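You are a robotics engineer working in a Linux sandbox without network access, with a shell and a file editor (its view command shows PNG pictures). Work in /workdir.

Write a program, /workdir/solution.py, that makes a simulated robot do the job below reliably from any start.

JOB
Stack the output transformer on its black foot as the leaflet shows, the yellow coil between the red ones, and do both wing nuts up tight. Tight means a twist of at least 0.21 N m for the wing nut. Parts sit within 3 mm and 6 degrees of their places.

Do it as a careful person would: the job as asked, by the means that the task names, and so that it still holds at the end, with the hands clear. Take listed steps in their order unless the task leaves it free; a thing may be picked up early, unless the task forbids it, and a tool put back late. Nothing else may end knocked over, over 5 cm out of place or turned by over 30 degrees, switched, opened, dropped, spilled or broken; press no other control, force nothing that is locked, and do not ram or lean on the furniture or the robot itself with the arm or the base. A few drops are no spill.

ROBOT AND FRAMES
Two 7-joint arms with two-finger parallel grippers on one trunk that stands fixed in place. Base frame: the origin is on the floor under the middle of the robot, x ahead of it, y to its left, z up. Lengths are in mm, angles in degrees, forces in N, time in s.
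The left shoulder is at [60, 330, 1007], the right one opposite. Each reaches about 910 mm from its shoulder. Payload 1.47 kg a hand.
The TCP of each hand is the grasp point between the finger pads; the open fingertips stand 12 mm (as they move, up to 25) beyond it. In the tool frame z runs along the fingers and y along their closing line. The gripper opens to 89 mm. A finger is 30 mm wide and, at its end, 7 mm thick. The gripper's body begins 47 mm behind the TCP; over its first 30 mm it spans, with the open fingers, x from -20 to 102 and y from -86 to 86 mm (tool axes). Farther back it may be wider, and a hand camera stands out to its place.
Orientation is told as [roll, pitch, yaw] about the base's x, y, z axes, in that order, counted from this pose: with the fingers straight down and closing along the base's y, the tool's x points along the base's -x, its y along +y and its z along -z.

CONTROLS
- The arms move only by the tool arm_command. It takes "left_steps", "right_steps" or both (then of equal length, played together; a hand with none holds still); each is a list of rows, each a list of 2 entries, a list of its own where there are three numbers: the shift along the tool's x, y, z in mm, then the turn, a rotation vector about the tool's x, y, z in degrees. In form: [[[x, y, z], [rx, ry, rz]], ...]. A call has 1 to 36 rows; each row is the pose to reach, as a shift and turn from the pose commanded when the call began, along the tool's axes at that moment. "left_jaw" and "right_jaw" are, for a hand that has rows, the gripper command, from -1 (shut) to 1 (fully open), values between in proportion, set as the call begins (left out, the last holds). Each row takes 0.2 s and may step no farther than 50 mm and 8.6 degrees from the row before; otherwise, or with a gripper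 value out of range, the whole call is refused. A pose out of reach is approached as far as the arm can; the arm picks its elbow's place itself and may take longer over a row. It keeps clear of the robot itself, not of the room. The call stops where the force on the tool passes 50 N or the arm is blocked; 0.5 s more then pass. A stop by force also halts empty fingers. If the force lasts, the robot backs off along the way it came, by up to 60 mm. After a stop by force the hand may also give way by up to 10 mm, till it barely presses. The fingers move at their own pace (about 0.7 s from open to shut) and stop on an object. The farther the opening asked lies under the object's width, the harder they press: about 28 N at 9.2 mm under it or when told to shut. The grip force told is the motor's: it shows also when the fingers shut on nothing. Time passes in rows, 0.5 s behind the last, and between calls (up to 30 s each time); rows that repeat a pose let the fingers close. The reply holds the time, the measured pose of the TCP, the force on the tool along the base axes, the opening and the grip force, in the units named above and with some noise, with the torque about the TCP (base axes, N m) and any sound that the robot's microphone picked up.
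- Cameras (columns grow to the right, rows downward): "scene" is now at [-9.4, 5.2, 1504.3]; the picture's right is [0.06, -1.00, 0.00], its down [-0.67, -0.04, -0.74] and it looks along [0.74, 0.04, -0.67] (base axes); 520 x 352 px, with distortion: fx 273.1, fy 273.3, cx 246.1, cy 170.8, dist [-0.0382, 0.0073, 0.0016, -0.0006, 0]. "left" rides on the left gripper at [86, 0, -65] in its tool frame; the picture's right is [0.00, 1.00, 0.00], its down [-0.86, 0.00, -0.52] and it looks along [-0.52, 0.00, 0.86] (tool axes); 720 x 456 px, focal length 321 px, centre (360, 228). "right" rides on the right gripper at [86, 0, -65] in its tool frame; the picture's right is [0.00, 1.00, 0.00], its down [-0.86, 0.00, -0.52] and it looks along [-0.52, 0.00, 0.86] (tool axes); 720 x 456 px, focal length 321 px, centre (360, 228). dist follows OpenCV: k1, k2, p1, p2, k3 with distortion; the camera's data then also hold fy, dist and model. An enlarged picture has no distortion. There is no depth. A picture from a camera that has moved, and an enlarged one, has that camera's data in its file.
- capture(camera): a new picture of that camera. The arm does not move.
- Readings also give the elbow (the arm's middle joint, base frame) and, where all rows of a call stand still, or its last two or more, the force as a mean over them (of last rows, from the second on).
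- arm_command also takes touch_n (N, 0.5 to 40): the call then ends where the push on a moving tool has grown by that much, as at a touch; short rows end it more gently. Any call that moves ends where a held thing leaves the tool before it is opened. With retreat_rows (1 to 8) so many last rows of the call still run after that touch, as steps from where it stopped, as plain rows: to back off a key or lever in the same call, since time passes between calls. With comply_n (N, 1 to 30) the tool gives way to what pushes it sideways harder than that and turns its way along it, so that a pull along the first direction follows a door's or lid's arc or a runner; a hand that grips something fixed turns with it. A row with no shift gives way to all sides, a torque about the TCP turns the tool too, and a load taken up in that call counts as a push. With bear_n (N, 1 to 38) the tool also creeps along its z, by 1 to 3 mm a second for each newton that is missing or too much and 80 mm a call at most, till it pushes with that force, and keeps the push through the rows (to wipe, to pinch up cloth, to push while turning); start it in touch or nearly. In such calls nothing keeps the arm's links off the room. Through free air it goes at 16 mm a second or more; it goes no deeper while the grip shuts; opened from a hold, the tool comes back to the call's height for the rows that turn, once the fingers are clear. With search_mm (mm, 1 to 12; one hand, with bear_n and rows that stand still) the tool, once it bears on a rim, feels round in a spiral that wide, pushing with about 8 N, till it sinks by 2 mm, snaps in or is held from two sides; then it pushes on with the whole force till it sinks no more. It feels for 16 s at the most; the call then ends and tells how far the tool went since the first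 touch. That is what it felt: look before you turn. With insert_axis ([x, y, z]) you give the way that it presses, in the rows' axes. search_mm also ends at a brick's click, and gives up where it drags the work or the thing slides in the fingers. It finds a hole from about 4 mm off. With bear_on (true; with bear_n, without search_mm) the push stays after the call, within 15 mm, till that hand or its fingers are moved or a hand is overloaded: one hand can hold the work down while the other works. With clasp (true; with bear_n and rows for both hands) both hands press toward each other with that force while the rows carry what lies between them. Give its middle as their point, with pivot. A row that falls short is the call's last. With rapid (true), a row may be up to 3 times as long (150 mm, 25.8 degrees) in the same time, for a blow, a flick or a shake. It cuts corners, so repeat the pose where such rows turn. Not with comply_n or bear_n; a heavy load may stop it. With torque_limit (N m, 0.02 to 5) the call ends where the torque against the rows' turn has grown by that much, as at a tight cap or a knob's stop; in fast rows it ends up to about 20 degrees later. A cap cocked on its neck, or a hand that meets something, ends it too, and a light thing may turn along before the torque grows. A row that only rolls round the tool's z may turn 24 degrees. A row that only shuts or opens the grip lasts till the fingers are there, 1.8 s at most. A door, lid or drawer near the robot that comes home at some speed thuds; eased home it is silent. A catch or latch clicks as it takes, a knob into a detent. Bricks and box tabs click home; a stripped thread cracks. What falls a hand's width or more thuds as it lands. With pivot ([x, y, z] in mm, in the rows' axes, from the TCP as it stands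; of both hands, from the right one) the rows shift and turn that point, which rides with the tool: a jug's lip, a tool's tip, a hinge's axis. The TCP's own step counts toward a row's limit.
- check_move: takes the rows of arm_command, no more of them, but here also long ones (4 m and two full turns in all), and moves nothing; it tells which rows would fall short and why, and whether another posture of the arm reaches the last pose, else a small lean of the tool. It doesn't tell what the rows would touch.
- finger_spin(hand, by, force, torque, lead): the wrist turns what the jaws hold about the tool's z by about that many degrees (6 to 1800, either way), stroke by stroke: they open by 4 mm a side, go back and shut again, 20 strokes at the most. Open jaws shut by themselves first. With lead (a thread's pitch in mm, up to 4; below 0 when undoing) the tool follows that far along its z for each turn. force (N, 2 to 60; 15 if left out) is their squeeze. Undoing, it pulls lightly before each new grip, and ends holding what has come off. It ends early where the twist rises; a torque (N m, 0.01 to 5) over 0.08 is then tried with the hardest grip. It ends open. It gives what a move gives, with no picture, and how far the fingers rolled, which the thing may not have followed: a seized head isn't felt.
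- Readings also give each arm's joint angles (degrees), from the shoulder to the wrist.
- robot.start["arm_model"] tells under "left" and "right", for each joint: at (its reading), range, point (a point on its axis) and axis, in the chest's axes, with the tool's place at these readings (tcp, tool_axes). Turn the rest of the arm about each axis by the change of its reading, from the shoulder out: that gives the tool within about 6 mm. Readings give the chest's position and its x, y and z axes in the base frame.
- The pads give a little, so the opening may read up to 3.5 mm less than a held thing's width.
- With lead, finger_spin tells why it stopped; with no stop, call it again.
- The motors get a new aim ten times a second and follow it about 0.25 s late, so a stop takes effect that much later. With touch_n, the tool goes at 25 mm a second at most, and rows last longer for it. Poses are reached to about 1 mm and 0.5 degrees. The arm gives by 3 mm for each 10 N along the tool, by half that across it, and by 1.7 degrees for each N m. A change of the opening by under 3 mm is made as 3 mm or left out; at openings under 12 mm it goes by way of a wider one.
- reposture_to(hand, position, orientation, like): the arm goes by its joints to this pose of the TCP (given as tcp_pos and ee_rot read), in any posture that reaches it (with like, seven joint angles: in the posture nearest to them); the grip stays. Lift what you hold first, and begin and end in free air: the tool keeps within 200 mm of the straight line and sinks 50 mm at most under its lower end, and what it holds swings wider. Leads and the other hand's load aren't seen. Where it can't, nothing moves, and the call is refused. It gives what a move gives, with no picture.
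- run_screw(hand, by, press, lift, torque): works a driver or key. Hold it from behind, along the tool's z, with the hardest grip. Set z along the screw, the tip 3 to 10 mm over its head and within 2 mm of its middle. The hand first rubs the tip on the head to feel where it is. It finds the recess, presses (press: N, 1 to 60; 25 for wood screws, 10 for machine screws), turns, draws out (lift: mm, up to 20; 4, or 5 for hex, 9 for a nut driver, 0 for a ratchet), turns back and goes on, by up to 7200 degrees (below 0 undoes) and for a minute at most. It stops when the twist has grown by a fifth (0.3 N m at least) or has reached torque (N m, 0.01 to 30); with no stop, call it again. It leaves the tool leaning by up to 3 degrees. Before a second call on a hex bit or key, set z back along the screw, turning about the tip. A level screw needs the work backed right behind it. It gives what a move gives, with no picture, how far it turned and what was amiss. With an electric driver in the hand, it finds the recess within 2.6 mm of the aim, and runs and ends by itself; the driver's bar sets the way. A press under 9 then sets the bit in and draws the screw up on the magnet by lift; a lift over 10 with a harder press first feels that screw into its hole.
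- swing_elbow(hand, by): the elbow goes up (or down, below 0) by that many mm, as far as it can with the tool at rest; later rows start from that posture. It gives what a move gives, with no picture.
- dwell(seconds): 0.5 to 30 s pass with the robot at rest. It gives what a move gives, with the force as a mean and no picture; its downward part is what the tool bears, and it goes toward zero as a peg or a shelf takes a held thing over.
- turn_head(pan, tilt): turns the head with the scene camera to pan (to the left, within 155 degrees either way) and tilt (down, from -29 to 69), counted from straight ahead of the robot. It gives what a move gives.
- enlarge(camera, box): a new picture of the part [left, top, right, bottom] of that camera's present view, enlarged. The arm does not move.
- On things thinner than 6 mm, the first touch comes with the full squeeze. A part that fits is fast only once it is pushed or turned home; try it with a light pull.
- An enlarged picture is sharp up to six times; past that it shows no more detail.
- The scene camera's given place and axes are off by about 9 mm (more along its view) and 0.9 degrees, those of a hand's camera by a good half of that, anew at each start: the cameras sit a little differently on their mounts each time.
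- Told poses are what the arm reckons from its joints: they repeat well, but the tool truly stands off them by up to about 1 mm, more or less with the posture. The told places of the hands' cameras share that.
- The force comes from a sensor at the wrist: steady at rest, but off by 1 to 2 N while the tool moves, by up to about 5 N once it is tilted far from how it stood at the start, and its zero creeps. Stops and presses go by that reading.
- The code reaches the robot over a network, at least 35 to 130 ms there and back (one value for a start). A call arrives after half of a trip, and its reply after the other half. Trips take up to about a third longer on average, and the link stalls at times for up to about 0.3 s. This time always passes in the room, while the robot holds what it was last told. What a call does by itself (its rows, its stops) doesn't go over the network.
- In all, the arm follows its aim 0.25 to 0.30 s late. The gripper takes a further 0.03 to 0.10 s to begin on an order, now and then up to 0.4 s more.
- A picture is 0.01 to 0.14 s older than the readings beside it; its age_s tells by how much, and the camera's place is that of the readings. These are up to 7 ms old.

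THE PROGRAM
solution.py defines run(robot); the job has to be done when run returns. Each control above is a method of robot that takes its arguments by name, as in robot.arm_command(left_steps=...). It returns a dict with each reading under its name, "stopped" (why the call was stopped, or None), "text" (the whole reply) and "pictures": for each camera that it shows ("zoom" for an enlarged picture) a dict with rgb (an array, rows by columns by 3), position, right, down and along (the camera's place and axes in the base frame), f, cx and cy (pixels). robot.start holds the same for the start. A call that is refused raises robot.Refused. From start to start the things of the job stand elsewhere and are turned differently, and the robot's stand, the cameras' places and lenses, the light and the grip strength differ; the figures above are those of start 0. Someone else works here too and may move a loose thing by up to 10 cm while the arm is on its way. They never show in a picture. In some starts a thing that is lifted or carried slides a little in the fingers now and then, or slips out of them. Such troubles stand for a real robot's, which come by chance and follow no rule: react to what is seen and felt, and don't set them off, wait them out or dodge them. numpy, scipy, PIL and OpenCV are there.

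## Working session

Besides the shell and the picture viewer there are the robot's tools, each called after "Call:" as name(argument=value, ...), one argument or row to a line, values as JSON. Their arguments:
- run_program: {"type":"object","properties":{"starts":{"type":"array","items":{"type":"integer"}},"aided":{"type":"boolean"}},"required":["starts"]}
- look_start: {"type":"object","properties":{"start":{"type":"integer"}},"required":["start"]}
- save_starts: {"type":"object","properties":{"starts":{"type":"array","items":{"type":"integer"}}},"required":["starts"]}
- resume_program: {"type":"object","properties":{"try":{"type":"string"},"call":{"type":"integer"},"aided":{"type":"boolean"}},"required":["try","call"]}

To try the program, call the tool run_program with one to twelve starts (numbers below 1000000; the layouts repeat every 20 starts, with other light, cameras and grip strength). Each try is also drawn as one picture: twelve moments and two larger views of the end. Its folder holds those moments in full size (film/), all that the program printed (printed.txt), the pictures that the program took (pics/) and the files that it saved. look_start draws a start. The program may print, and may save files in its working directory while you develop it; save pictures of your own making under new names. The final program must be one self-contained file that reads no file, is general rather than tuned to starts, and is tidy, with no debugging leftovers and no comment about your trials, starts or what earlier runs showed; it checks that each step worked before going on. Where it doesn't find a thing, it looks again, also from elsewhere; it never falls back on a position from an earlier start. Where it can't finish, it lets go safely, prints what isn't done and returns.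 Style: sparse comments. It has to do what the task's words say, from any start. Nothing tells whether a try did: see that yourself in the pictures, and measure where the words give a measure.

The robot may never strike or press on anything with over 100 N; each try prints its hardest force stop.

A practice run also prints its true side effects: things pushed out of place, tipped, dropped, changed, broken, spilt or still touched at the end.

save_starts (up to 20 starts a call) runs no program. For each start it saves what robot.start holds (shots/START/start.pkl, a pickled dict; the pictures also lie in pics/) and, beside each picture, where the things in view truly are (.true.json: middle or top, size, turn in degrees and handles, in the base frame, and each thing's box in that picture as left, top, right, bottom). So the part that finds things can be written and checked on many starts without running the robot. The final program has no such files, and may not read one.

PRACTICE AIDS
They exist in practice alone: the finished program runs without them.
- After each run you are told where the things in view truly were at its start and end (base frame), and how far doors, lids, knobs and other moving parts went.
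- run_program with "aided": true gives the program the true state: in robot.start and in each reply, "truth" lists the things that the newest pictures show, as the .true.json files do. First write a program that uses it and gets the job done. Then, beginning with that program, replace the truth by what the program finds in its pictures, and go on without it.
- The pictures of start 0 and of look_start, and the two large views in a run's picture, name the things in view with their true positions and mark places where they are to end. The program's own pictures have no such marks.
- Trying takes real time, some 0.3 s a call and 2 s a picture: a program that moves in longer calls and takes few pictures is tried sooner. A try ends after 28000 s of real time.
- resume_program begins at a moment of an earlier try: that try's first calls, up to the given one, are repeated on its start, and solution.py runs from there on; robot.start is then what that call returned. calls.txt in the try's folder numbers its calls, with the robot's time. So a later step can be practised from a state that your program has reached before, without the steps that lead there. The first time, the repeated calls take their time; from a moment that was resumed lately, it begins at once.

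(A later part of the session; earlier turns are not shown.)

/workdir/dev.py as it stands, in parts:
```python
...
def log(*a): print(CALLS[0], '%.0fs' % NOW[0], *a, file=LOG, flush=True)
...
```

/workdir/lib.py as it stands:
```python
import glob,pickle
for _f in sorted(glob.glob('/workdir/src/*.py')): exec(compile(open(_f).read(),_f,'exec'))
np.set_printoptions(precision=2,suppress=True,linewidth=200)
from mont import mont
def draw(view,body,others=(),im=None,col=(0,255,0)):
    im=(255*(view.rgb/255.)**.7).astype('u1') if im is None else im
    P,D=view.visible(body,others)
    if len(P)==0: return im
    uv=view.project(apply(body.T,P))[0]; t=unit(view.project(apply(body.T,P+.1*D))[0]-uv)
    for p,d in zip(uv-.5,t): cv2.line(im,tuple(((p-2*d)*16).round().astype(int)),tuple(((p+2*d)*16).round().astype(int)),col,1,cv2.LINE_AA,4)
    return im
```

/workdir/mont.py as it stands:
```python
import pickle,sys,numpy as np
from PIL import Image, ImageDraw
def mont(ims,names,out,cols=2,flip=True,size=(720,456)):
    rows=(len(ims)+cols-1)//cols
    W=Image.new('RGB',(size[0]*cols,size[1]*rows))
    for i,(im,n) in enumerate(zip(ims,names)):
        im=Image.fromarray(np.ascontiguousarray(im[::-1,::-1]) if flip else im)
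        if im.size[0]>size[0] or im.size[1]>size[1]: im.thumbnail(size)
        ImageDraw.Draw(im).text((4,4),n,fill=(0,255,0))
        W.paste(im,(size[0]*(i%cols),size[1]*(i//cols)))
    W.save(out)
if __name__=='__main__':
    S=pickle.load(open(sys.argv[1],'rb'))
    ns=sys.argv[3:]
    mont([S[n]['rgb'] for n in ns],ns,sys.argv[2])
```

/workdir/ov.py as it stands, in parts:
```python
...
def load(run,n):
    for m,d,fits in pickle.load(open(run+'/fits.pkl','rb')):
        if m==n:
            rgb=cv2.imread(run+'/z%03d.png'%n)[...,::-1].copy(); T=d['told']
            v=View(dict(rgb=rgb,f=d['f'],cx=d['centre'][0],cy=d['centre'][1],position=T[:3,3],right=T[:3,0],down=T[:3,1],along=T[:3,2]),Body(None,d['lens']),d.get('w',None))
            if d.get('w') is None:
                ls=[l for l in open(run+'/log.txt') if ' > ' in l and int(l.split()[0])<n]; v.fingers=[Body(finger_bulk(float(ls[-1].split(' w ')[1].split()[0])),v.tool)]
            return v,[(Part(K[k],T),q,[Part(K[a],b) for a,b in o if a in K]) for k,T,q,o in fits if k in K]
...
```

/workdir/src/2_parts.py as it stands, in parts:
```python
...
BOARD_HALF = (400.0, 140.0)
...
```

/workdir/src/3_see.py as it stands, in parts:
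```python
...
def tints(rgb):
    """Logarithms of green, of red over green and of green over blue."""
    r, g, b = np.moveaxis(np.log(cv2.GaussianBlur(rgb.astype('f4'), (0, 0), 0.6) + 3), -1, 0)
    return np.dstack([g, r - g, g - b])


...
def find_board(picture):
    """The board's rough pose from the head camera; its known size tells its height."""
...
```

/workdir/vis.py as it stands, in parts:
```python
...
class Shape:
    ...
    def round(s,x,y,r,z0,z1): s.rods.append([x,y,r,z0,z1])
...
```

```bash
cd /workdir; sed -n '/BUILD 2/,$p' runs/019_start3/log.txt | cut -c1-250 | grep -v err; ls runs/019_start9/pics runs/019_start10/pics; cat runs/019_start10/log.txt | cut -c1-200
```

```text
45 84s BUILD 2 yellow coil 
45 84s   plan left (180, 13, 0)
46 88s    > l 13 {'left_jaw': 1.0} [787.5, 309.7, 818.9] [-2.7, 13.0, 89.3] F [-0.4, 0.0, 0.7] Tz 0.02 w 89.0 
47 88s      fit yellow coil [787.8 305.9 757.1 y-89.9 t0.0] 1.00 z047
48 89s    > l 4 {'left_jaw': 0.53} [787.2, 309.4, 797.7] [-2.5, 13.0, 89.6] F [0.0, 0.2, 0.3] Tz 0.0 w 67.8 
49 91s    > l 6 {'touch_n': 6} [787.9, 309.3, 783.0] [-2.5, 13.0, 89.6] F [-0.4, -0.2, 0.0] Tz 0.01 w 67.8 
50 93s    > l 1 {'left_jaw': -1.0} [787.6, 309.8, 783.5] [-2.4, 13.0, 89.6] F [0.6, -0.2, 2.5] Tz 0.01 w 54.1 
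51 94s    > l 3  [787.5, 309.6, 788.2] [-2.3, 13.0, 89.6] F [-0.1, 0.1, -0.8] Tz 0.0 w 54.1 
52 96s    > l 27  [693.1, 309.3, 814.9] [-2.3, 12.6, 89.7] F [-0.1, 0.3, -0.1] Tz 0.01 w 0.0 stopped in row 5 (left hand): the held thing left the tool; the commanded pose is now the measured one
52 96s TROUBLE in insert stopped in row 5 (left hand): the held thing left the tool; the commanded pose is now the measured one
53 98s    > l 11  [692.7, 308.6, 919.4] [-2.3, 12.6, 89.7] F [0.1, 0.0, -0.1] Tz -0.01 w 0.0 
54 100s    > l 1 {'left_jaw': 1.0} [692.9, 308.5, 920.2] [-2.2, 12.6, 89.7] F [-0.1, 0.2, 0.1] Tz 0.0 w 89.0 
56 103s    > l 12 {'left_jaw': 1.0} [661.6, 149.6, 996.9] [0.2, 22.1, 180.0] F [-0.2, -0.7, 0.1] Tz 0.03 w 89.0 
58 103s      fit yellow coil [774.3 312.9 756.6 y-94.9 t0.0] 0.94 z058
58 103s   plan left (0, 13, 0)
59 108s    > l 14 {'left_jaw': 1.0} [774.5, 309.3, 819.1] [0.0, 12.9, -94.7] F [-0.2, -0.3, 0.1] Tz -0.02 w 89.0 
60 108s      fit yellow coil [774.4 313.7 756.7 y-94.8 t0.0] 0.96 z060
61 110s    > l 4 {'left_jaw': 0.53} [774.5, 309.3, 797.4] [0.1, 12.9, -94.7] F [-0.2, -0.9, 0.4] Tz 0.0 w 67.8 
62 111s    > l 6 {'touch_n': 6} [774.9, 309.6, 783.1] [0.1, 12.9, -94.7] F [-0.2, -0.6, 0.5] Tz 0.0 w 67.8 
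63 113s    > l 1 {'left_jaw': -1.0} [774.8, 309.3, 783.3] [0.0, 13.3, -94.7] F [0.7, -0.3, 2.6] Tz 0.0 w 54.1 
64 114s    > l 3  [775.1, 309.1, 787.7] [0.0, 13.4, -94.7] F [-0.1, -0.5, -0.9] Tz -0.01 w 54.1 
65 122s    > l 36  [695.9, -46.2, 847.2] [-0.2, 13.1, 89.7] F [-0.3, -0.4, -0.8] Tz 0.01 w 54.1 
66 122s      fit yellow coil [695.6 -49.7 820.7 y89.7 t0.1] 0.76 z066
66 122s      fit yellow coil [695.6 -49.3 820.2 y89.7 t1.0] 0.83 z066
66 122s      fit core [696.2 -50.3 761.6 y89.9 t0.0] 0.50 z066
66 122s   held [  3.2    0.08 -26.85   0.19 -14.03  -0.03]
67 124s    > l 4  [697.3, -47.1, 844.0] [-0.2, 14.0, 89.7] F [-0.3, 0.0, -0.7] Tz 0.01 w 54.1 
68 126s    > l 16 {'touch_n': 5.0} [697.5, -46.9, 837.0] [-0.2, 14.0, 90.2] F [-0.5, 0.1, -0.8] Tz 0.02 w 54.1 stopped in row 9 (left hand): the force on the tool changed by as much as was asked; the commanded pose now lies on the row's line, as far 
69 128s    > l 3  [696.8, -46.8, 848.0] [-0.2, 14.0, 90.2] F [0.0, 0.0, -1.0] Tz -0.01 w 54.1 
70 129s    > l 4  [696.9, -46.9, 848.9] [-0.2, 14.0, 89.6] F [-0.4, 0.1, -0.8] Tz 0.02 w 54.1 
71 129s      fit yellow coil [696.2 -50.2 821.6 y89.6 t0.1] 0.78 z071
71 129s      fit yellow coil [696.2 -50.2 821.6 y89.6 t0.1] 0.80 z071
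71 129s      fit core [696.3 -50.4 761.6 y90.0 t0.0] 0.50 z071
71 129s   held [  3.16   0.04 -26.81   0.22 -13.98  -0.04]
72 131s    > l 4  [696.9, -46.6, 843.8] [-0.2, 14.0, 90.0] F [-0.2, 0.4, -0.7] Tz 0.0 w 54.1 
73 135s    > l 16 {'touch_n': 5.0} [696.6, -46.9, 812.5] [-0.2, 13.9, 90.0] F [-0.5, 0.8, 2.7] Tz 0.02 w 54.1 
74 136s    > l 1 {'left_jaw': 0.44} [696.8, -47.4, 810.6] [-0.2, 13.9, 90.0] F [-0.1, 0.0, -0.1] Tz 0.01 w 64.3 
75 137s    > l 6  [696.7, -46.8, 891.2] [-0.6, 14.0, 90.0] F [0.3, -0.2, 0.3] Tz 0.0 w 64.3 
76 139s    > l 1 {'left_jaw': 1.0} [697.1, -47.8, 891.3] [-0.6, 14.1, 90.0] F [0.3, -0.2, 0.0] Tz -0.01 w 89.0 
77 139s      fit yellow coil [695.7 -50.7 786.8 y89.9 t0.0] 0.98 z077
77 139s      fit core [696.2 -50.5 762.0 y90.0 t0.0] 0.87 z077
77 139s   seat off [-0.19  0.47 -0.    0.03  0.   -0.05]
77 139s BUILD 3 red coil 
77 139s   plan left (0, 14, 0)
78 142s    > l 13 {'left_jaw': 1.0} [624.2, 308.5, 818.2] [0.1, 14.1, 89.9] F [0.2, -0.1, -0.3] Tz 0.0 w 89.0 
79 142s      fit red coil [623.9 306.0 757.0 y90.1 t0.0] 0.98 z079
80 144s    > l 4 {'left_jaw': 0.53} [624.5, 310.6, 798.1] [-0.1, 14.1, 90.1] F [-0.1, -0.1, 0.1] Tz 0.01 w 67.8 
81 145s    > l 4 {'touch_n': 6} [624.4, 309.6, 783.0] [-0.1, 14.2, 90.1] F [-0.2, -0.1, -0.2] Tz 0.01 w 67.8 
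82 147s    > l 1 {'left_jaw': -1.0} [624.3, 309.7, 783.1] [-0.1, 14.1, 90.1] F [-0.1, 0.1, 0.2] Tz 0.0 w 54.1 
83 148s    > l 3  [625.4, 310.1, 788.6] [-0.1, 14.1, 90.1] F [0.0, -0.1, -1.0] Tz 0.01 w 54.1 
84 151s    > l 22  [622.6, -10.9, 813.7] [-0.1, 14.0, 90.3] F [0.2, 0.3, -1.2] Tz 0.02 w 54.1 stops so far: 1, the hardest at 50 N stopped in row 14 (left hand): the force on the tool passed its limit at 50 N (the readings are from after the stop); t
84 151s TROUBLE in insert stopped in row 14 (left hand): the force on the tool passed its limit at 50 N (the readings are from after the stop); the commanded pose is now the measured one
85 154s    > l 11  [622.6, -10.1, 920.4] [-0.1, 14.0, 90.4] F [0.2, 0.2, -1.1] Tz 0.0 w 54.1 stops so far: 1, the hardest at 50 N
85 154s TROUBLE in recover still holding
85 154s TROUBLE in build still holding
runs/019_start10/pics:
000_left.json
000_left.png
000_right.json
000_right.png
000_scene.json
000_scene.png
003_scene.json
003_scene.png
006_zoom.json
006_zoom.png
007_zoom.json
007_zoom.png
008_left.json
008_left.png
011_zoom.json
011_zoom.png
012_zoom.json
012_zoom.png
013_left.json
013_left.png
015_zoom.json
015_zoom.png
016_zoom.json
016_zoom.png
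017_left.json
017_left.png
020_zoom.json
020_zoom.png
021_zoom.json
021_zoom.png
022_left.json
022_left.png

runs/019_start9/pics:
000_left.json
000_left.png
000_right.json
000_right.png
000_scene.json
000_scene.png
003_scene.json
003_scene.png
005_scene.json
005_scene.png
007_scene.json
007_scene.png
009_scene.json
009_scene.png
011_scene.json
011_scene.png
013_scene.json
013_scene.png
1 2s    > l 9 {'left_jaw': 1.0} [519.5, 249.7, 1054.4] [0.1, -0.1, -0.1] F [0.3, 0.6, 0.3] Tz 0.0 w 88.8 
2 4s    > r 3 {'right_jaw': 1.0} [520.1, -250.2, 1082.6] [-0.2, 0.0, 0.4] F [-0.2, -0.8, -0.4] Tz -0.01 w 88.8 
4 7s    > l 0  [770.5, 72.3, 864.2] [-0.2, 21.9, 178.9] F [0.6, 0.4, 0.6] Tz -0.03 w 88.8 
5 8s    > l 1  [770.6, 72.7, 866.0] [0.4, 22.0, 179.8] F [0.7, 0.4, 0.8] Tz -0.03 w 88.8 
7 8s      fit - [771.7 72.4 865.7 y179.6 t22.1] 1.00 z007
9 10s    > l 2  [807.3, 13.4, 865.8] [2.2, 26.2, -179.6] F [1.2, 0.1, 0.6] Tz -0.01 w 88.8 
11 10s      fit - [808.0 12.8 865.9 y179.4 t26.3] 1.00 z011
13 13s    > l 3  [740.0, 112.5, 865.6] [0.0, 22.2, 179.4] F [0.9, 0.5, 0.0] Tz -0.03 w 88.8 
15 13s      fit - [740.9 111.9 865.0 y179.4 t22.2] 0.99 z015
17 15s    > l 4  [738.2, -26.8, 865.9] [-0.1, 22.1, 179.3] F [0.5, 0.5, 0.4] Tz -0.03 w 88.8 
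19 15s      fit - [739.4 -27.2 865.2 y179.4 t22.2] 1.00 z019
```

View /workdir/runs/019_start3/film.png

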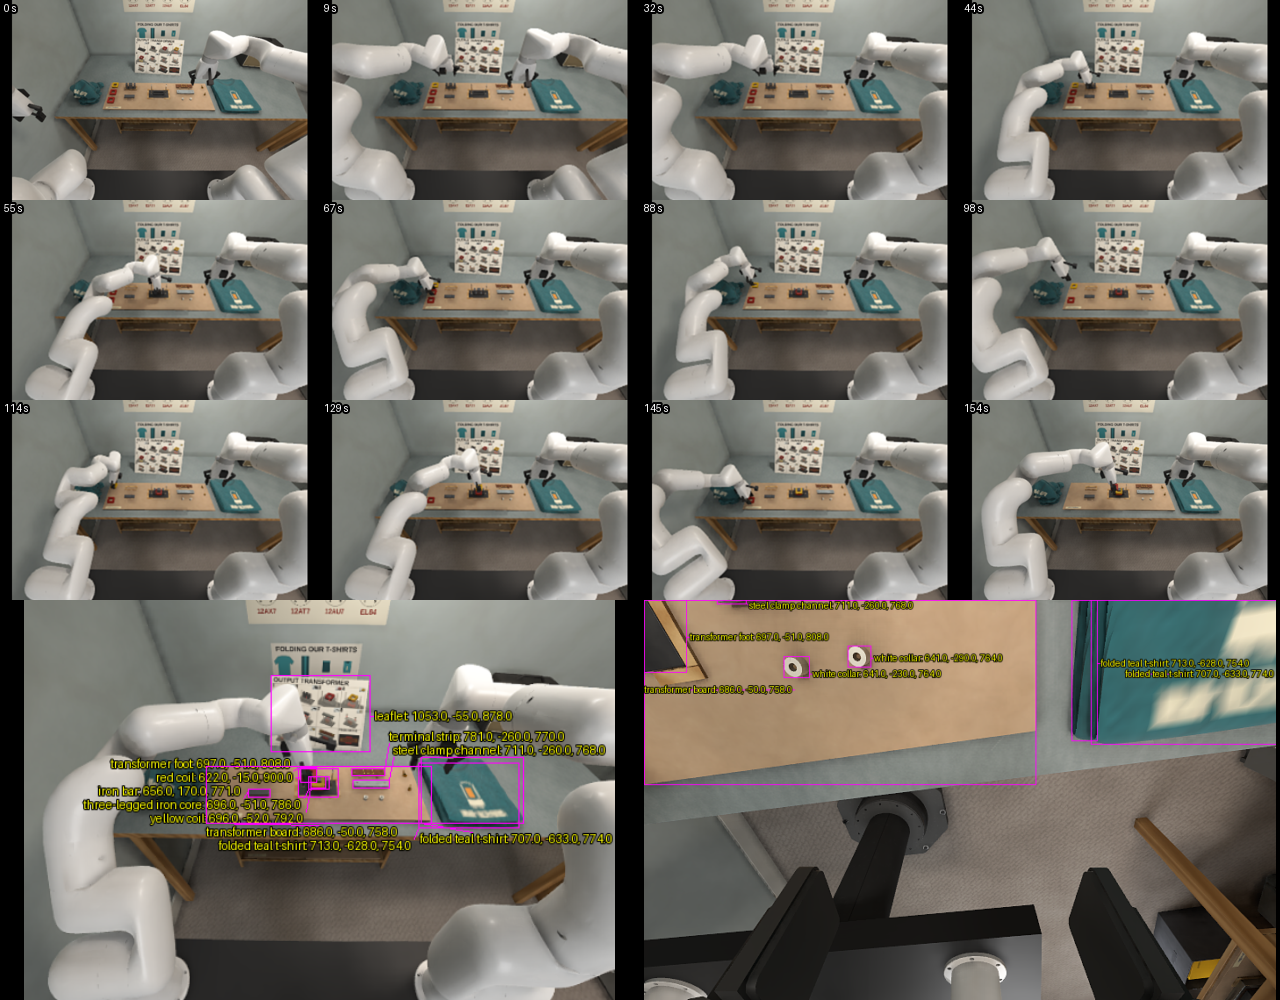

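```bash
cd /workdir; python3 -c "
import cv2
from mont import mont
fs=['runs/019_start9/pics/003_scene.png','runs/019_start9/pics/007_scene.png','runs/019_start10/pics/003_scene.png','runs/019_start10/pics/008_left.png']
mont([cv2.resize(cv2.imread(f)[...,::-1],(720,456)) for f in fs],['9a','9b','10','10l'],'pics/m.png')"; ls shots/0 shots/0/pics
```

```text
shots/0:
pics
start.pkl

shots/0/pics:
000_left.json
000_left.png
000_left.true.json
000_right.json
000_right.png
000_right.true.json
000_scene.json
000_scene.png
000_scene.true.json
```

View /workdir/pics/m.png

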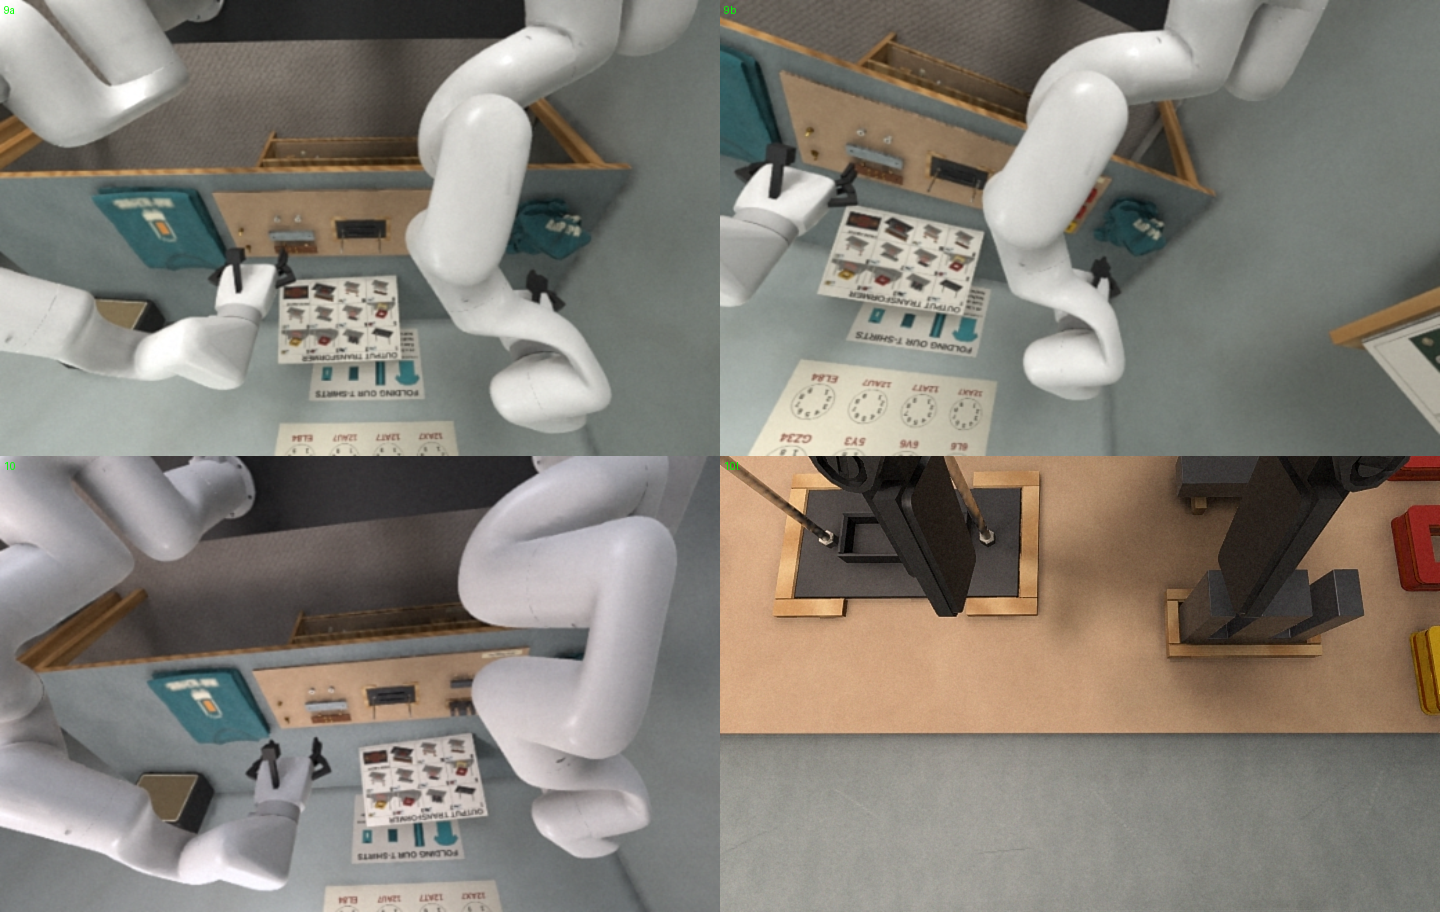

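```bash
cd /workdir; cat > t.py <<'EOF'
from lib import *
import json
def pic(f):
    d=json.load(open(f[:-4]+'.json')); d['rgb']=cv2.imread(f)[...,::-1].copy(); return d
def fb(picture):
    t = tints(picture['rgb'])
    K = np.array([[picture['f'], 0, picture['cx']], [0, picture['fy'], picture['cy']], [0, 0, 1]])
    eye, axes = np.array(picture['position']), np.array([picture[k] for k in ('right', 'down', 'along')])
    found = []
    for tan in product((0.12, 0.17, 0.22, 0.27, 0.32), (0.18, 0.23, 0.28, 0.33, 0.38)):
        mask = (t[..., 0] > 3.9) & (abs(t[..., 1:] - tan) < 0.1).all(-1)
        mask = cv2.morphologyEx(mask.astype('u1'), cv2.MORPH_OPEN, np.ones((3, 3)))
        for blob in cv2.findContours(mask, cv2.RETR_EXTERNAL, cv2.CHAIN_APPROX_NONE)[0]:
            if cv2.contourArea(blob) < 800: continue
            flat = cv2.undistortPoints(blob + 0.5, K, np.array(picture['dist'], float))[:, 0]
            rays = np.c_[flat, np.ones(len(flat))] @ axes
            ground = (1000 * rays[:, :2] / np.maximum(-rays[:, 2:], 0.05)).astype('f4')
            middle, (a, b), angle = cv2.minAreaRect(ground)
            scale = 2 * BOARD_HALF[1] / min(a, b)
            place, fill = eye + scale * np.r_[middle, -1000], cv2.contourArea(ground) / (a * b)
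            if fill>.7 and 400<max(a,b)*scale<900 and norm(place[:2]) < 1000 and 500 < place[2] < 1100:
                found.append((fill, *place, (angle + 90 * (b > a)) % 180, max(a,b)*scale))
    if found: return np.median(sorted(found)[len(found) // 2:], axis=0)
for f in sorted(glob.glob('shots/*/pics/000_scene.png')+glob.glob('runs/01[39]*/pics/00[1-9]_scene.png')+glob.glob('runs/008*/pics/00[1-9]_scene.png')):
    p=pic(f); B=find_board(p); print(f[:22], f[-13:-10], fb(p), None if B is None else B[:3,3].round())
EOF
python3 t.py
```

```text
runs/013_start1/pics/0 007 [  0.8  672.05 -49.78 772.07  90.18 782.25] [688. -51. 756.]
runs/013_start2/pics/0 005 [  0.8  685.04 -56.13 791.37  90.53 771.7 ] [710. -58. 765.]
runs/013_start4/pics/0 007 [  0.79 670.61 -43.12 778.45  89.79 778.16] [690. -45. 758.]
runs/019_start10/pics/ 003 [   0.79  695.53 -113.55  730.32   89.27  701.58] [ 793. -128.  625.]
runs/019_start2/pics/0 003 [  0.8  684.97 -56.02 791.27  90.5  772.36] [710. -58. 765.]
runs/019_start3/pics/0 003 [  0.8  657.35 -40.52 771.66  90.   780.53] [674. -42. 753.]
runs/019_start5/pics/0 003 [  0.81 666.48 -46.07 784.29  90.16 773.48] [690. -47. 760.]
runs/019_start6/pics/0 004 [  0.8  658.72 -66.38 791.18  89.45 774.05] [681. -68. 767.]
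runs/019_start7/pics/0 004 [  0.8  655.98 -59.81 778.68  89.34 784.46] [669. -61. 764.]
runs/019_start8/pics/0 004 [  0.78 659.15 -13.85 777.19  88.93 769.58] [684. -14. 748.]
runs/019_start9/pics/0 003 [   0.81  664.69 -156.52  774.34   90.86  583.24] None
runs/019_start9/pics/0 005 [   0.82  658.65 -156.94  779.6    90.77  579.74] None
runs/019_start9/pics/0 007 [   0.72  677.74 -196.47  771.78   90.95  512.56] None
runs/019_start9/pics/0 009 [   0.84  658.5  -123.6   770.99   90.73  648.59] None
shots/0/pics/000_scene 000 [  0.79 677.21 -55.18 771.45  89.52 785.74] [690. -56. 758.]
shots/1/pics/000_scene 000 [  0.83 668.16 -49.06 777.21  90.27 775.18] [687. -51. 756.]
shots/10/pics/000_scen 000 [  0.78 678.93 -61.04 750.43  89.24 790.92] [687. -62. 742.]
shots/11/pics/000_scen 000 [  0.82 662.88 -56.51 783.68  88.97 778.71] [680. -58. 765.]
shots/12/pics/000_scen 000 [  0.8  676.89 -52.93 757.24  89.71 748.21] [725. -57. 706.]
shots/13/pics/000_scen 000 [  0.8  661.28 -58.9  778.74  89.18 770.81] [678. -60. 761.]
shots/14/pics/000_scen 000 [  0.79 665.49 -37.24 755.32  90.01 785.99] [677. -38. 742.]
shots/15/pics/000_scen 000 [  0.81 667.56 -42.98 745.47  89.98 794.65] [672. -43. 740.]
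shots/16/pics/000_scen 000 [  0.73 665.93 -54.09 758.19  89.89 777.36] [682. -55. 738.]
shots/17/pics/000_scen 000 [  0.78 656.26 -45.83 778.45  89.11 782.54] [671. -47. 762.]
shots/18/pics/000_scen 000 [  0.79 651.09 -26.49 761.86  91.05 786.13] [663. -27. 749.]
shots/19/pics/000_scen 000 [  0.72 655.2  -51.41 792.8   90.85 772.06] [675. -53. 772.]
shots/2/pics/000_scene 000 [  0.74 684.73 -56.   791.62  90.51 771.69] [710. -58. 765.]
shots/3/pics/000_scene 000 [  0.8  657.12 -41.11 770.35  89.86 780.78] [674. -42. 753.]
shots/4/pics/000_scene 000 [  0.79 672.88 -43.2  775.82  89.86 780.7 ] [689. -45. 759.]
shots/5/pics/000_scene 000 [  0.77 666.37 -45.81 784.45  90.21 773.5 ] [690. -47. 760.]
shots/6/pics/000_scene 000 [  0.8  659.56 -66.53 790.13  89.47 775.87] [680. -69. 768.]
shots/7/pics/000_scene 000 [  0.74 662.34 -59.79 770.96  89.86 793.27] [668. -60. 765.]
shots/8/pics/000_scene 000 [  0.78 653.44 -14.95 783.42  88.86 766.22] [683. -15. 752.]
shots/9/pics/000_scene 000 [  0.8  670.96 -70.9  765.53  90.96 762.77] [704. -74. 730.]
```

```bash
cd /workdir; cat > st.py <<'EOF'
import sys,glob,re,numpy as np,collections
np.set_printoptions(precision=2,suppress=True,linewidth=200)
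take=collections.defaultdict(list); held=collections.defaultdict(list); conf=collections.defaultdict(list); hq=collections.defaultdict(list); cq=collections.defaultdict(list); err=[]
for d in sorted(sum((glob.glob('runs/'+p+'*') for p in sys.argv[1:]),[])):
    kind=None; fits=[]
    for l in open(d+'/log.txt'):
        w=l.split()
        if 'BUILD' in l: kind=w[4]
        elif ' fit ' in l and w[3]==kind: fits.append((w[-1],float(w[-2])))
        elif "'touch_n': 6" in l and fits and "wing"!=kind or ("'touch_n': 6" in l and fits and float(l.split('} [')[1].split(',')[2].split(']')[0])<800): take[kind].append(fits[-1][1])
        elif ' held [' in l: held[kind].append(np.array(l.split('[')[1].split(']')[0].split(),float)); hq[kind].append(max(q for z,q in fits if z==fits[-1][0]))
        elif 'seat off' in l: conf[kind].append(np.array(l.split('[')[1].split(']')[0].split(),float)[:3]); cq[kind].append(fits[-1][1])
        elif ' err ' in l: err.append(np.array(l.split('[')[1].split(']')[0].split(),float))
for k in take:
    H=np.array(held[k]); print(k,'take',np.array(take[k]),'\n   heldq',np.array(hq[k]),'\n   x',H[:,0],'\n   y',H[:,1],'\n   z',H[:,2],'\n   confq',np.array(cq[k]),'mean',np.mean(conf[k],0),'max',np.abs(conf[k]).max(0))
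print('err sd',np.std(err,0),np.mean(err,0))
EOF
python3 st.py 019; grep -h -A12 "row 5 (right hand): the held" runs/019_start2/log.txt | cut -c1-150 | head -16; grep -h -A14 'torque_limit.: 0.25.*stopped' runs/019_start5/log.txt | grep ' > ' | cut -c1-130 | head -24
```

```text
core take [0.9  0.91 0.95 0.89 0.93 0.89] 
   heldq [0.75 0.83 0.83 0.9  0.93 0.88 0.81] 
   x [7.36 7.12 9.57 9.4  7.61 8.15 8.52] 
   y [-0.27 -0.11  0.04 -0.12 -0.16 -0.2  -0.16] 
   z [-41.97 -41.89 -47.53 -47.29 -43.62 -42.84 -42.69] 
   confq [0.82 0.82 0.91 0.94 0.87 0.73] mean [-0.45  0.2   0.24] max [0.62 0.53 0.97]
red take [1.   1.   0.99 0.98 1.   1.   0.97 0.9  1.   1.   0.91 0.95] 
   heldq [0.85 0.84 0.91 0.81 0.82 0.99 0.82 0.82 0.81 0.89 0.86 0.89] 
   x [3.72 3.63 1.43 2.19 2.28 2.98 2.83 2.11 2.7  2.04 1.97 1.95] 
   y [-0.07 -0.06 -0.09 -0.   -0.08 -0.06 -0.06  0.01 -0.04 -0.06 -0.01 -0.02] 
   z [-29.94 -29.87 -26.12 -25.38 -25.76 -25.86 -26.12 -25.99 -25.9  -25.81 -25.58 -26.01] 
   confq [1.   0.97 1.   0.98 1.   1.   1.   0.98 1.   1.   1.  ] mean [-0.11  0.05  0.  ] max [0.78 0.53 0.  ]
yellow take [1.   1.   0.96 1.   1.   0.94 0.98] 
   heldq [0.81 0.83 0.8  0.86 0.9  0.83 0.73 0.8 ] 
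   x [2.04 3.2  3.16 3.61 3.42 3.04 1.59 2.45] 
   y [-0.09  0.08  0.04 -0.09 -0.07 -0.1  -0.08 -0.  ] 
   z [-26.19 -26.85 -26.81 -30.08 -29.91 -26.11 -26.22 -26.29] 
   confq [1.   0.98 1.   1.   1.   1.  ] mean [-0.24 -0.04  0.  ] max [0.39 0.64 0.  ]
bar take [0.91 0.97 1.   0.96 0.94] 
   heldq [0.9  0.87 0.95 0.86 0.82] 
   x [1.31 1.59 1.1  1.28 1.81] 
   y [ 0.01 -0.01 -0.03  0.14  0.05] 
   z [-27.57 -27.49 -26.14 -28.17 -28.02] 
   confq [0.75 0.86 0.67 0.76 0.73] mean [-0.16 -0.04 -0.23] max [0.83 0.51 0.76]
channel take [0.9  0.93 0.85 0.88 0.81] 
   heldq [0.75 0.83 0.69 0.76 0.8 ] 
   x [ 0.82 -0.27  1.    0.94  0.57] 
   y [ 0.08  0.07  0.2  -0.31  0.12] 
   z [-24.35 -24.09 -24.12 -25.61 -24.57] 
   confq [0.75 0.87 0.85 0.83 0.89] mean [ 0.12 -0.05  0.98] max [0.71 0.92 1.45]
collar take [0.99 0.96 0.93 0.98 0.97 0.99 0.96 0.97 1.   0.96] 
   heldq [0.86 0.86 0.96 0.92 0.81 0.87 0.88 0.87 0.87 0.83] 
   x [0.38 0.25 0.97 0.67 1.57 0.78 1.46 0.03 0.7  0.09] 
   y [ 0.02 -0.05  0.1   0.05 -0.01 -0.05 -0.12 -0.05  0.05  0.05] 
   z [-26.71 -26.37 -26.87 -26.17 -27.76 -27.06 -28.41 -26.2  -27.37 -25.78] 
   confq [0.99 0.98 0.97 1.   0.97 1.   0.96 0.98 1.   0.98] mean [-0.03  0.21  0.44] max [0.95 0.78 0.64]
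strip take [0.79 0.81 0.87 0.83 0.84] 
   heldq [0.74 0.76 0.75 0.76 0.77] 
   x [ 0.7   0.94 -0.39  0.01  0.73] 
   y [ 0.05  0.03  0.05 -0.15  0.02] 
   z [-18.89 -18.81 -18.97 -19.23 -20.48] 
   confq [0.77 0.84 0.79 0.83 0.87] mean [-0.01  0.07  0.83] max [0.7  0.41 0.95]
wing take [0.9  0.92 0.94 0.97 0.88 0.87 0.89 0.88 0.94 0.88 0.92] 
   heldq [0.55 0.88 0.58 0.78 0.92 0.89 0.82 0.86 0.91 0.86] 
   x [ 0.36  0.4   0.61 -0.43  0.66  0.76 -0.26 -0.33  0.2   0.71] 
   y [-0.1  -0.03  0.05  0.03  0.02  0.01 -0.12 -0.08 -0.01 -0.  ] 
   z [-27.01 -26.68 -27.28 -25.55 -27.55 -27.04 -27.18 -25.64 -27.73 -26.45] 
   confq [0.66 0.83 0.69 0.9  0.86 0.85 0.87 0.88 0.85 0.87] mean [0.07 0.03 0.19] max [0.27 0.43 0.44]
err sd [0.4  0.4  0.46 0.14 0.13 0.14] [ 0.02 -0.05 -0.01  0.01  0.01  0.02]
235 388s    > r 23  [620.3, -407.6, 814.9] [0.0, 0.1, 159.5] F [-0.1, 0.3, -0.1] Tz -0.01 w 0.0 stopped in row 5 (right hand): the held thing left the
235 388s TROUBLE in insert stopped in row 5 (right hand): the held thing left the tool; the commanded pose is now the measured one
236 391s    > r 11  [620.4, -407.5, 919.7] [0.0, 0.1, 159.5] F [0.0, 0.5, 0.1] Tz 0.0 w 0.0 
237 392s    > r 1 {'right_jaw': 1.0} [620.4, -407.5, 919.6] [0.0, 0.1, 159.5] F [-0.1, 0.4, 0.0] Tz 0.0 w 88.8 
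239 394s    > r 5 {'right_jaw': 1.0} [661.0, -249.3, 996.6] [0.1, 22.0, 179.9] F [0.2, -0.2, -0.1] Tz 0.01 w 88.8 
241 394s      fit wing nut [731.1 -121.6 756.3 y65.9 t0.0] 0.25 z241
242 394s      fit wing nut [732.4 24.5 756.3 y99.2 t0.0] 0.28 z242
243 394s      fit wing nut [740.7 -6.1 756.3 y61.0 t0.0] 0.30 z243
244 394s      fit wing nut [649.3 13.4 756.3 y68.2 t0.0] 0.22 z244
245 394s      fit wing nut [690.4 -131.4 756.3 y-174.8 t0.0] 0.29 z245
246 398s    > r 4 {'right_jaw': 1.0} [565.0, -369.6, 986.6] [-0.2, 0.1, 171.8] F [0.2, 0.4, 0.1] Tz -0.01 w 88.8 
247 401s    > l 6 {'left_jaw': 1.0} [660.7, 152.4, 997.0] [0.3, 22.1, -179.9] F [-0.4, -1.6, 0.2] Tz 0.1 w 88.8 
249 401s      fit wing nut [740.9 -109.8 756.3 y113.6 t0.0] 0.36 z249
250 401s      fit wing nut [765.4 215.2 756.3 y174.6 t0.0] 0.32 z250
302 564s    > r 35 {'torque_limit': 0.25} [696.5, -105.4, 872.9] [0.2, -0.2, 106.1] F [1.0, 0.2, 0.3] Tz 0.01 w 12.8 stopped in ro
303 566s    > r 2  [696.5, -105.4, 872.9] [0.1, -0.3, 105.4] F [0.7, -0.6, 0.5] Tz 0.23 w 12.8 
304 567s    > r 2  [696.5, -105.4, 872.9] [0.1, -0.3, 104.1] F [0.9, -0.5, 0.2] Tz 0.2 w 13.2 
305 568s    > r 2  [696.5, -105.4, 872.9] [0.2, -0.4, 103.0] F [0.6, -0.3, 0.4] Tz 0.2 w 13.2 
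306 569s    > r 2  [696.5, -105.4, 872.9] [0.2, -0.4, 101.7] F [0.7, -0.3, 0.6] Tz 0.21 w 13.2 
307 570s    > r 2  [696.5, -105.4, 872.9] [0.3, -0.3, 100.5] F [0.3, -0.5, 0.2] Tz 0.22 w 13.2 
308 571s    > r 2  [696.4, -105.4, 872.9] [0.2, -0.4, 99.3] F [0.6, -0.1, 0.3] Tz 0.22 w 13.2 
309 572s    > r 2  [696.4, -105.4, 872.9] [0.3, -0.4, 98.1] F [0.7, 0.1, 0.1] Tz 0.23 w 13.2 
310 573s    > r 2  [696.4, -105.4, 872.9] [0.3, -0.4, 96.9] F [0.7, 0.5, 0.5] Tz 0.23 w 13.2 
311 574s    > r 2  [696.4, -105.4, 872.8] [0.3, -0.4, 95.7] F [0.7, -0.1, 0.5] Tz 0.24 w 13.2 
312 575s    > r 2  [696.4, -105.4, 872.8] [0.3, -0.4, 94.6] F [0.3, 0.1, 0.5] Tz 0.23 w 13.2 
313 576s    > r 1 {'right_jaw': -0.1} [696.4, -105.5, 872.9] [0.3, -0.4, 94.0] F [0.4, 0.2, -0.1] Tz 0.02 w 40.0 
314 578s    > r 1  [696.5, -105.6, 909.2] [0.3, -0.4, 94.0] F [0.4, 0.2, 0.0] Tz 0.01 w 40.0 
315 584s    > r 26 {'right_jaw': 1.0} [696.1, -104.2, 906.3] [0.4, 0.0, -73.8] F [0.6, 0.2, 0.2] Tz 0.02 w 88.8 
320 591s    > r 35 {'torque_limit': 0.25} [696.2, -105.0, 873.7] [-0.1, 0.1, -86.7] F [0.7, 0.2, 0.1] Tz -0.13 w 12.8 stopped in r
321 592s    > r 2  [696.1, -105.0, 873.7] [-0.1, 0.1, -86.9] F [0.7, 0.0, 0.0] Tz 0.16 w 12.8 
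322 593s    > r 2  [696.1, -105.0, 873.7] [-0.1, 0.1, -88.0] F [0.9, 0.1, -0.1] Tz 0.19 w 12.8 
323 594s    > r 2  [696.1, -105.0, 873.7] [-0.1, 0.1, -89.3] F [1.1, 0.2, 0.0] Tz 0.2 w 12.8 
324 595s    > r 2  [696.1, -105.0, 873.7] [-0.1, 0.0, -90.5] F [0.6, 0.3, 0.6] Tz 0.23 w 12.8 
325 596s    > r 2  [696.1, -105.0, 873.7] [-0.1, 0.0, -91.7] F [0.4, 0.1, 0.4] Tz 0.25 w 12.8 
326 597s    > r 2  [696.1, -105.2, 873.3] [0.0, 0.0, -92.8] F [0.1, 0.2, 0.1] Tz 0.27 w 13.2 
327 598s    > r 2  [696.1, -105.2, 873.3] [-0.1, 0.0, -93.9] F [0.5, 0.1, 0.3] Tz 0.27 w 13.2 
328 599s    > r 2  [696.1, -105.1, 873.3] [-0.1, 0.0, -95.2] F [0.4, -0.4, 0.2] Tz 0.29 w 13.2 
329 600s    > r 2  [696.1, -105.1, 873.3] [-0.1, 0.0, -96.2] F [1.1, -0.3, 0.3] Tz 0.28 w 13.2 
```

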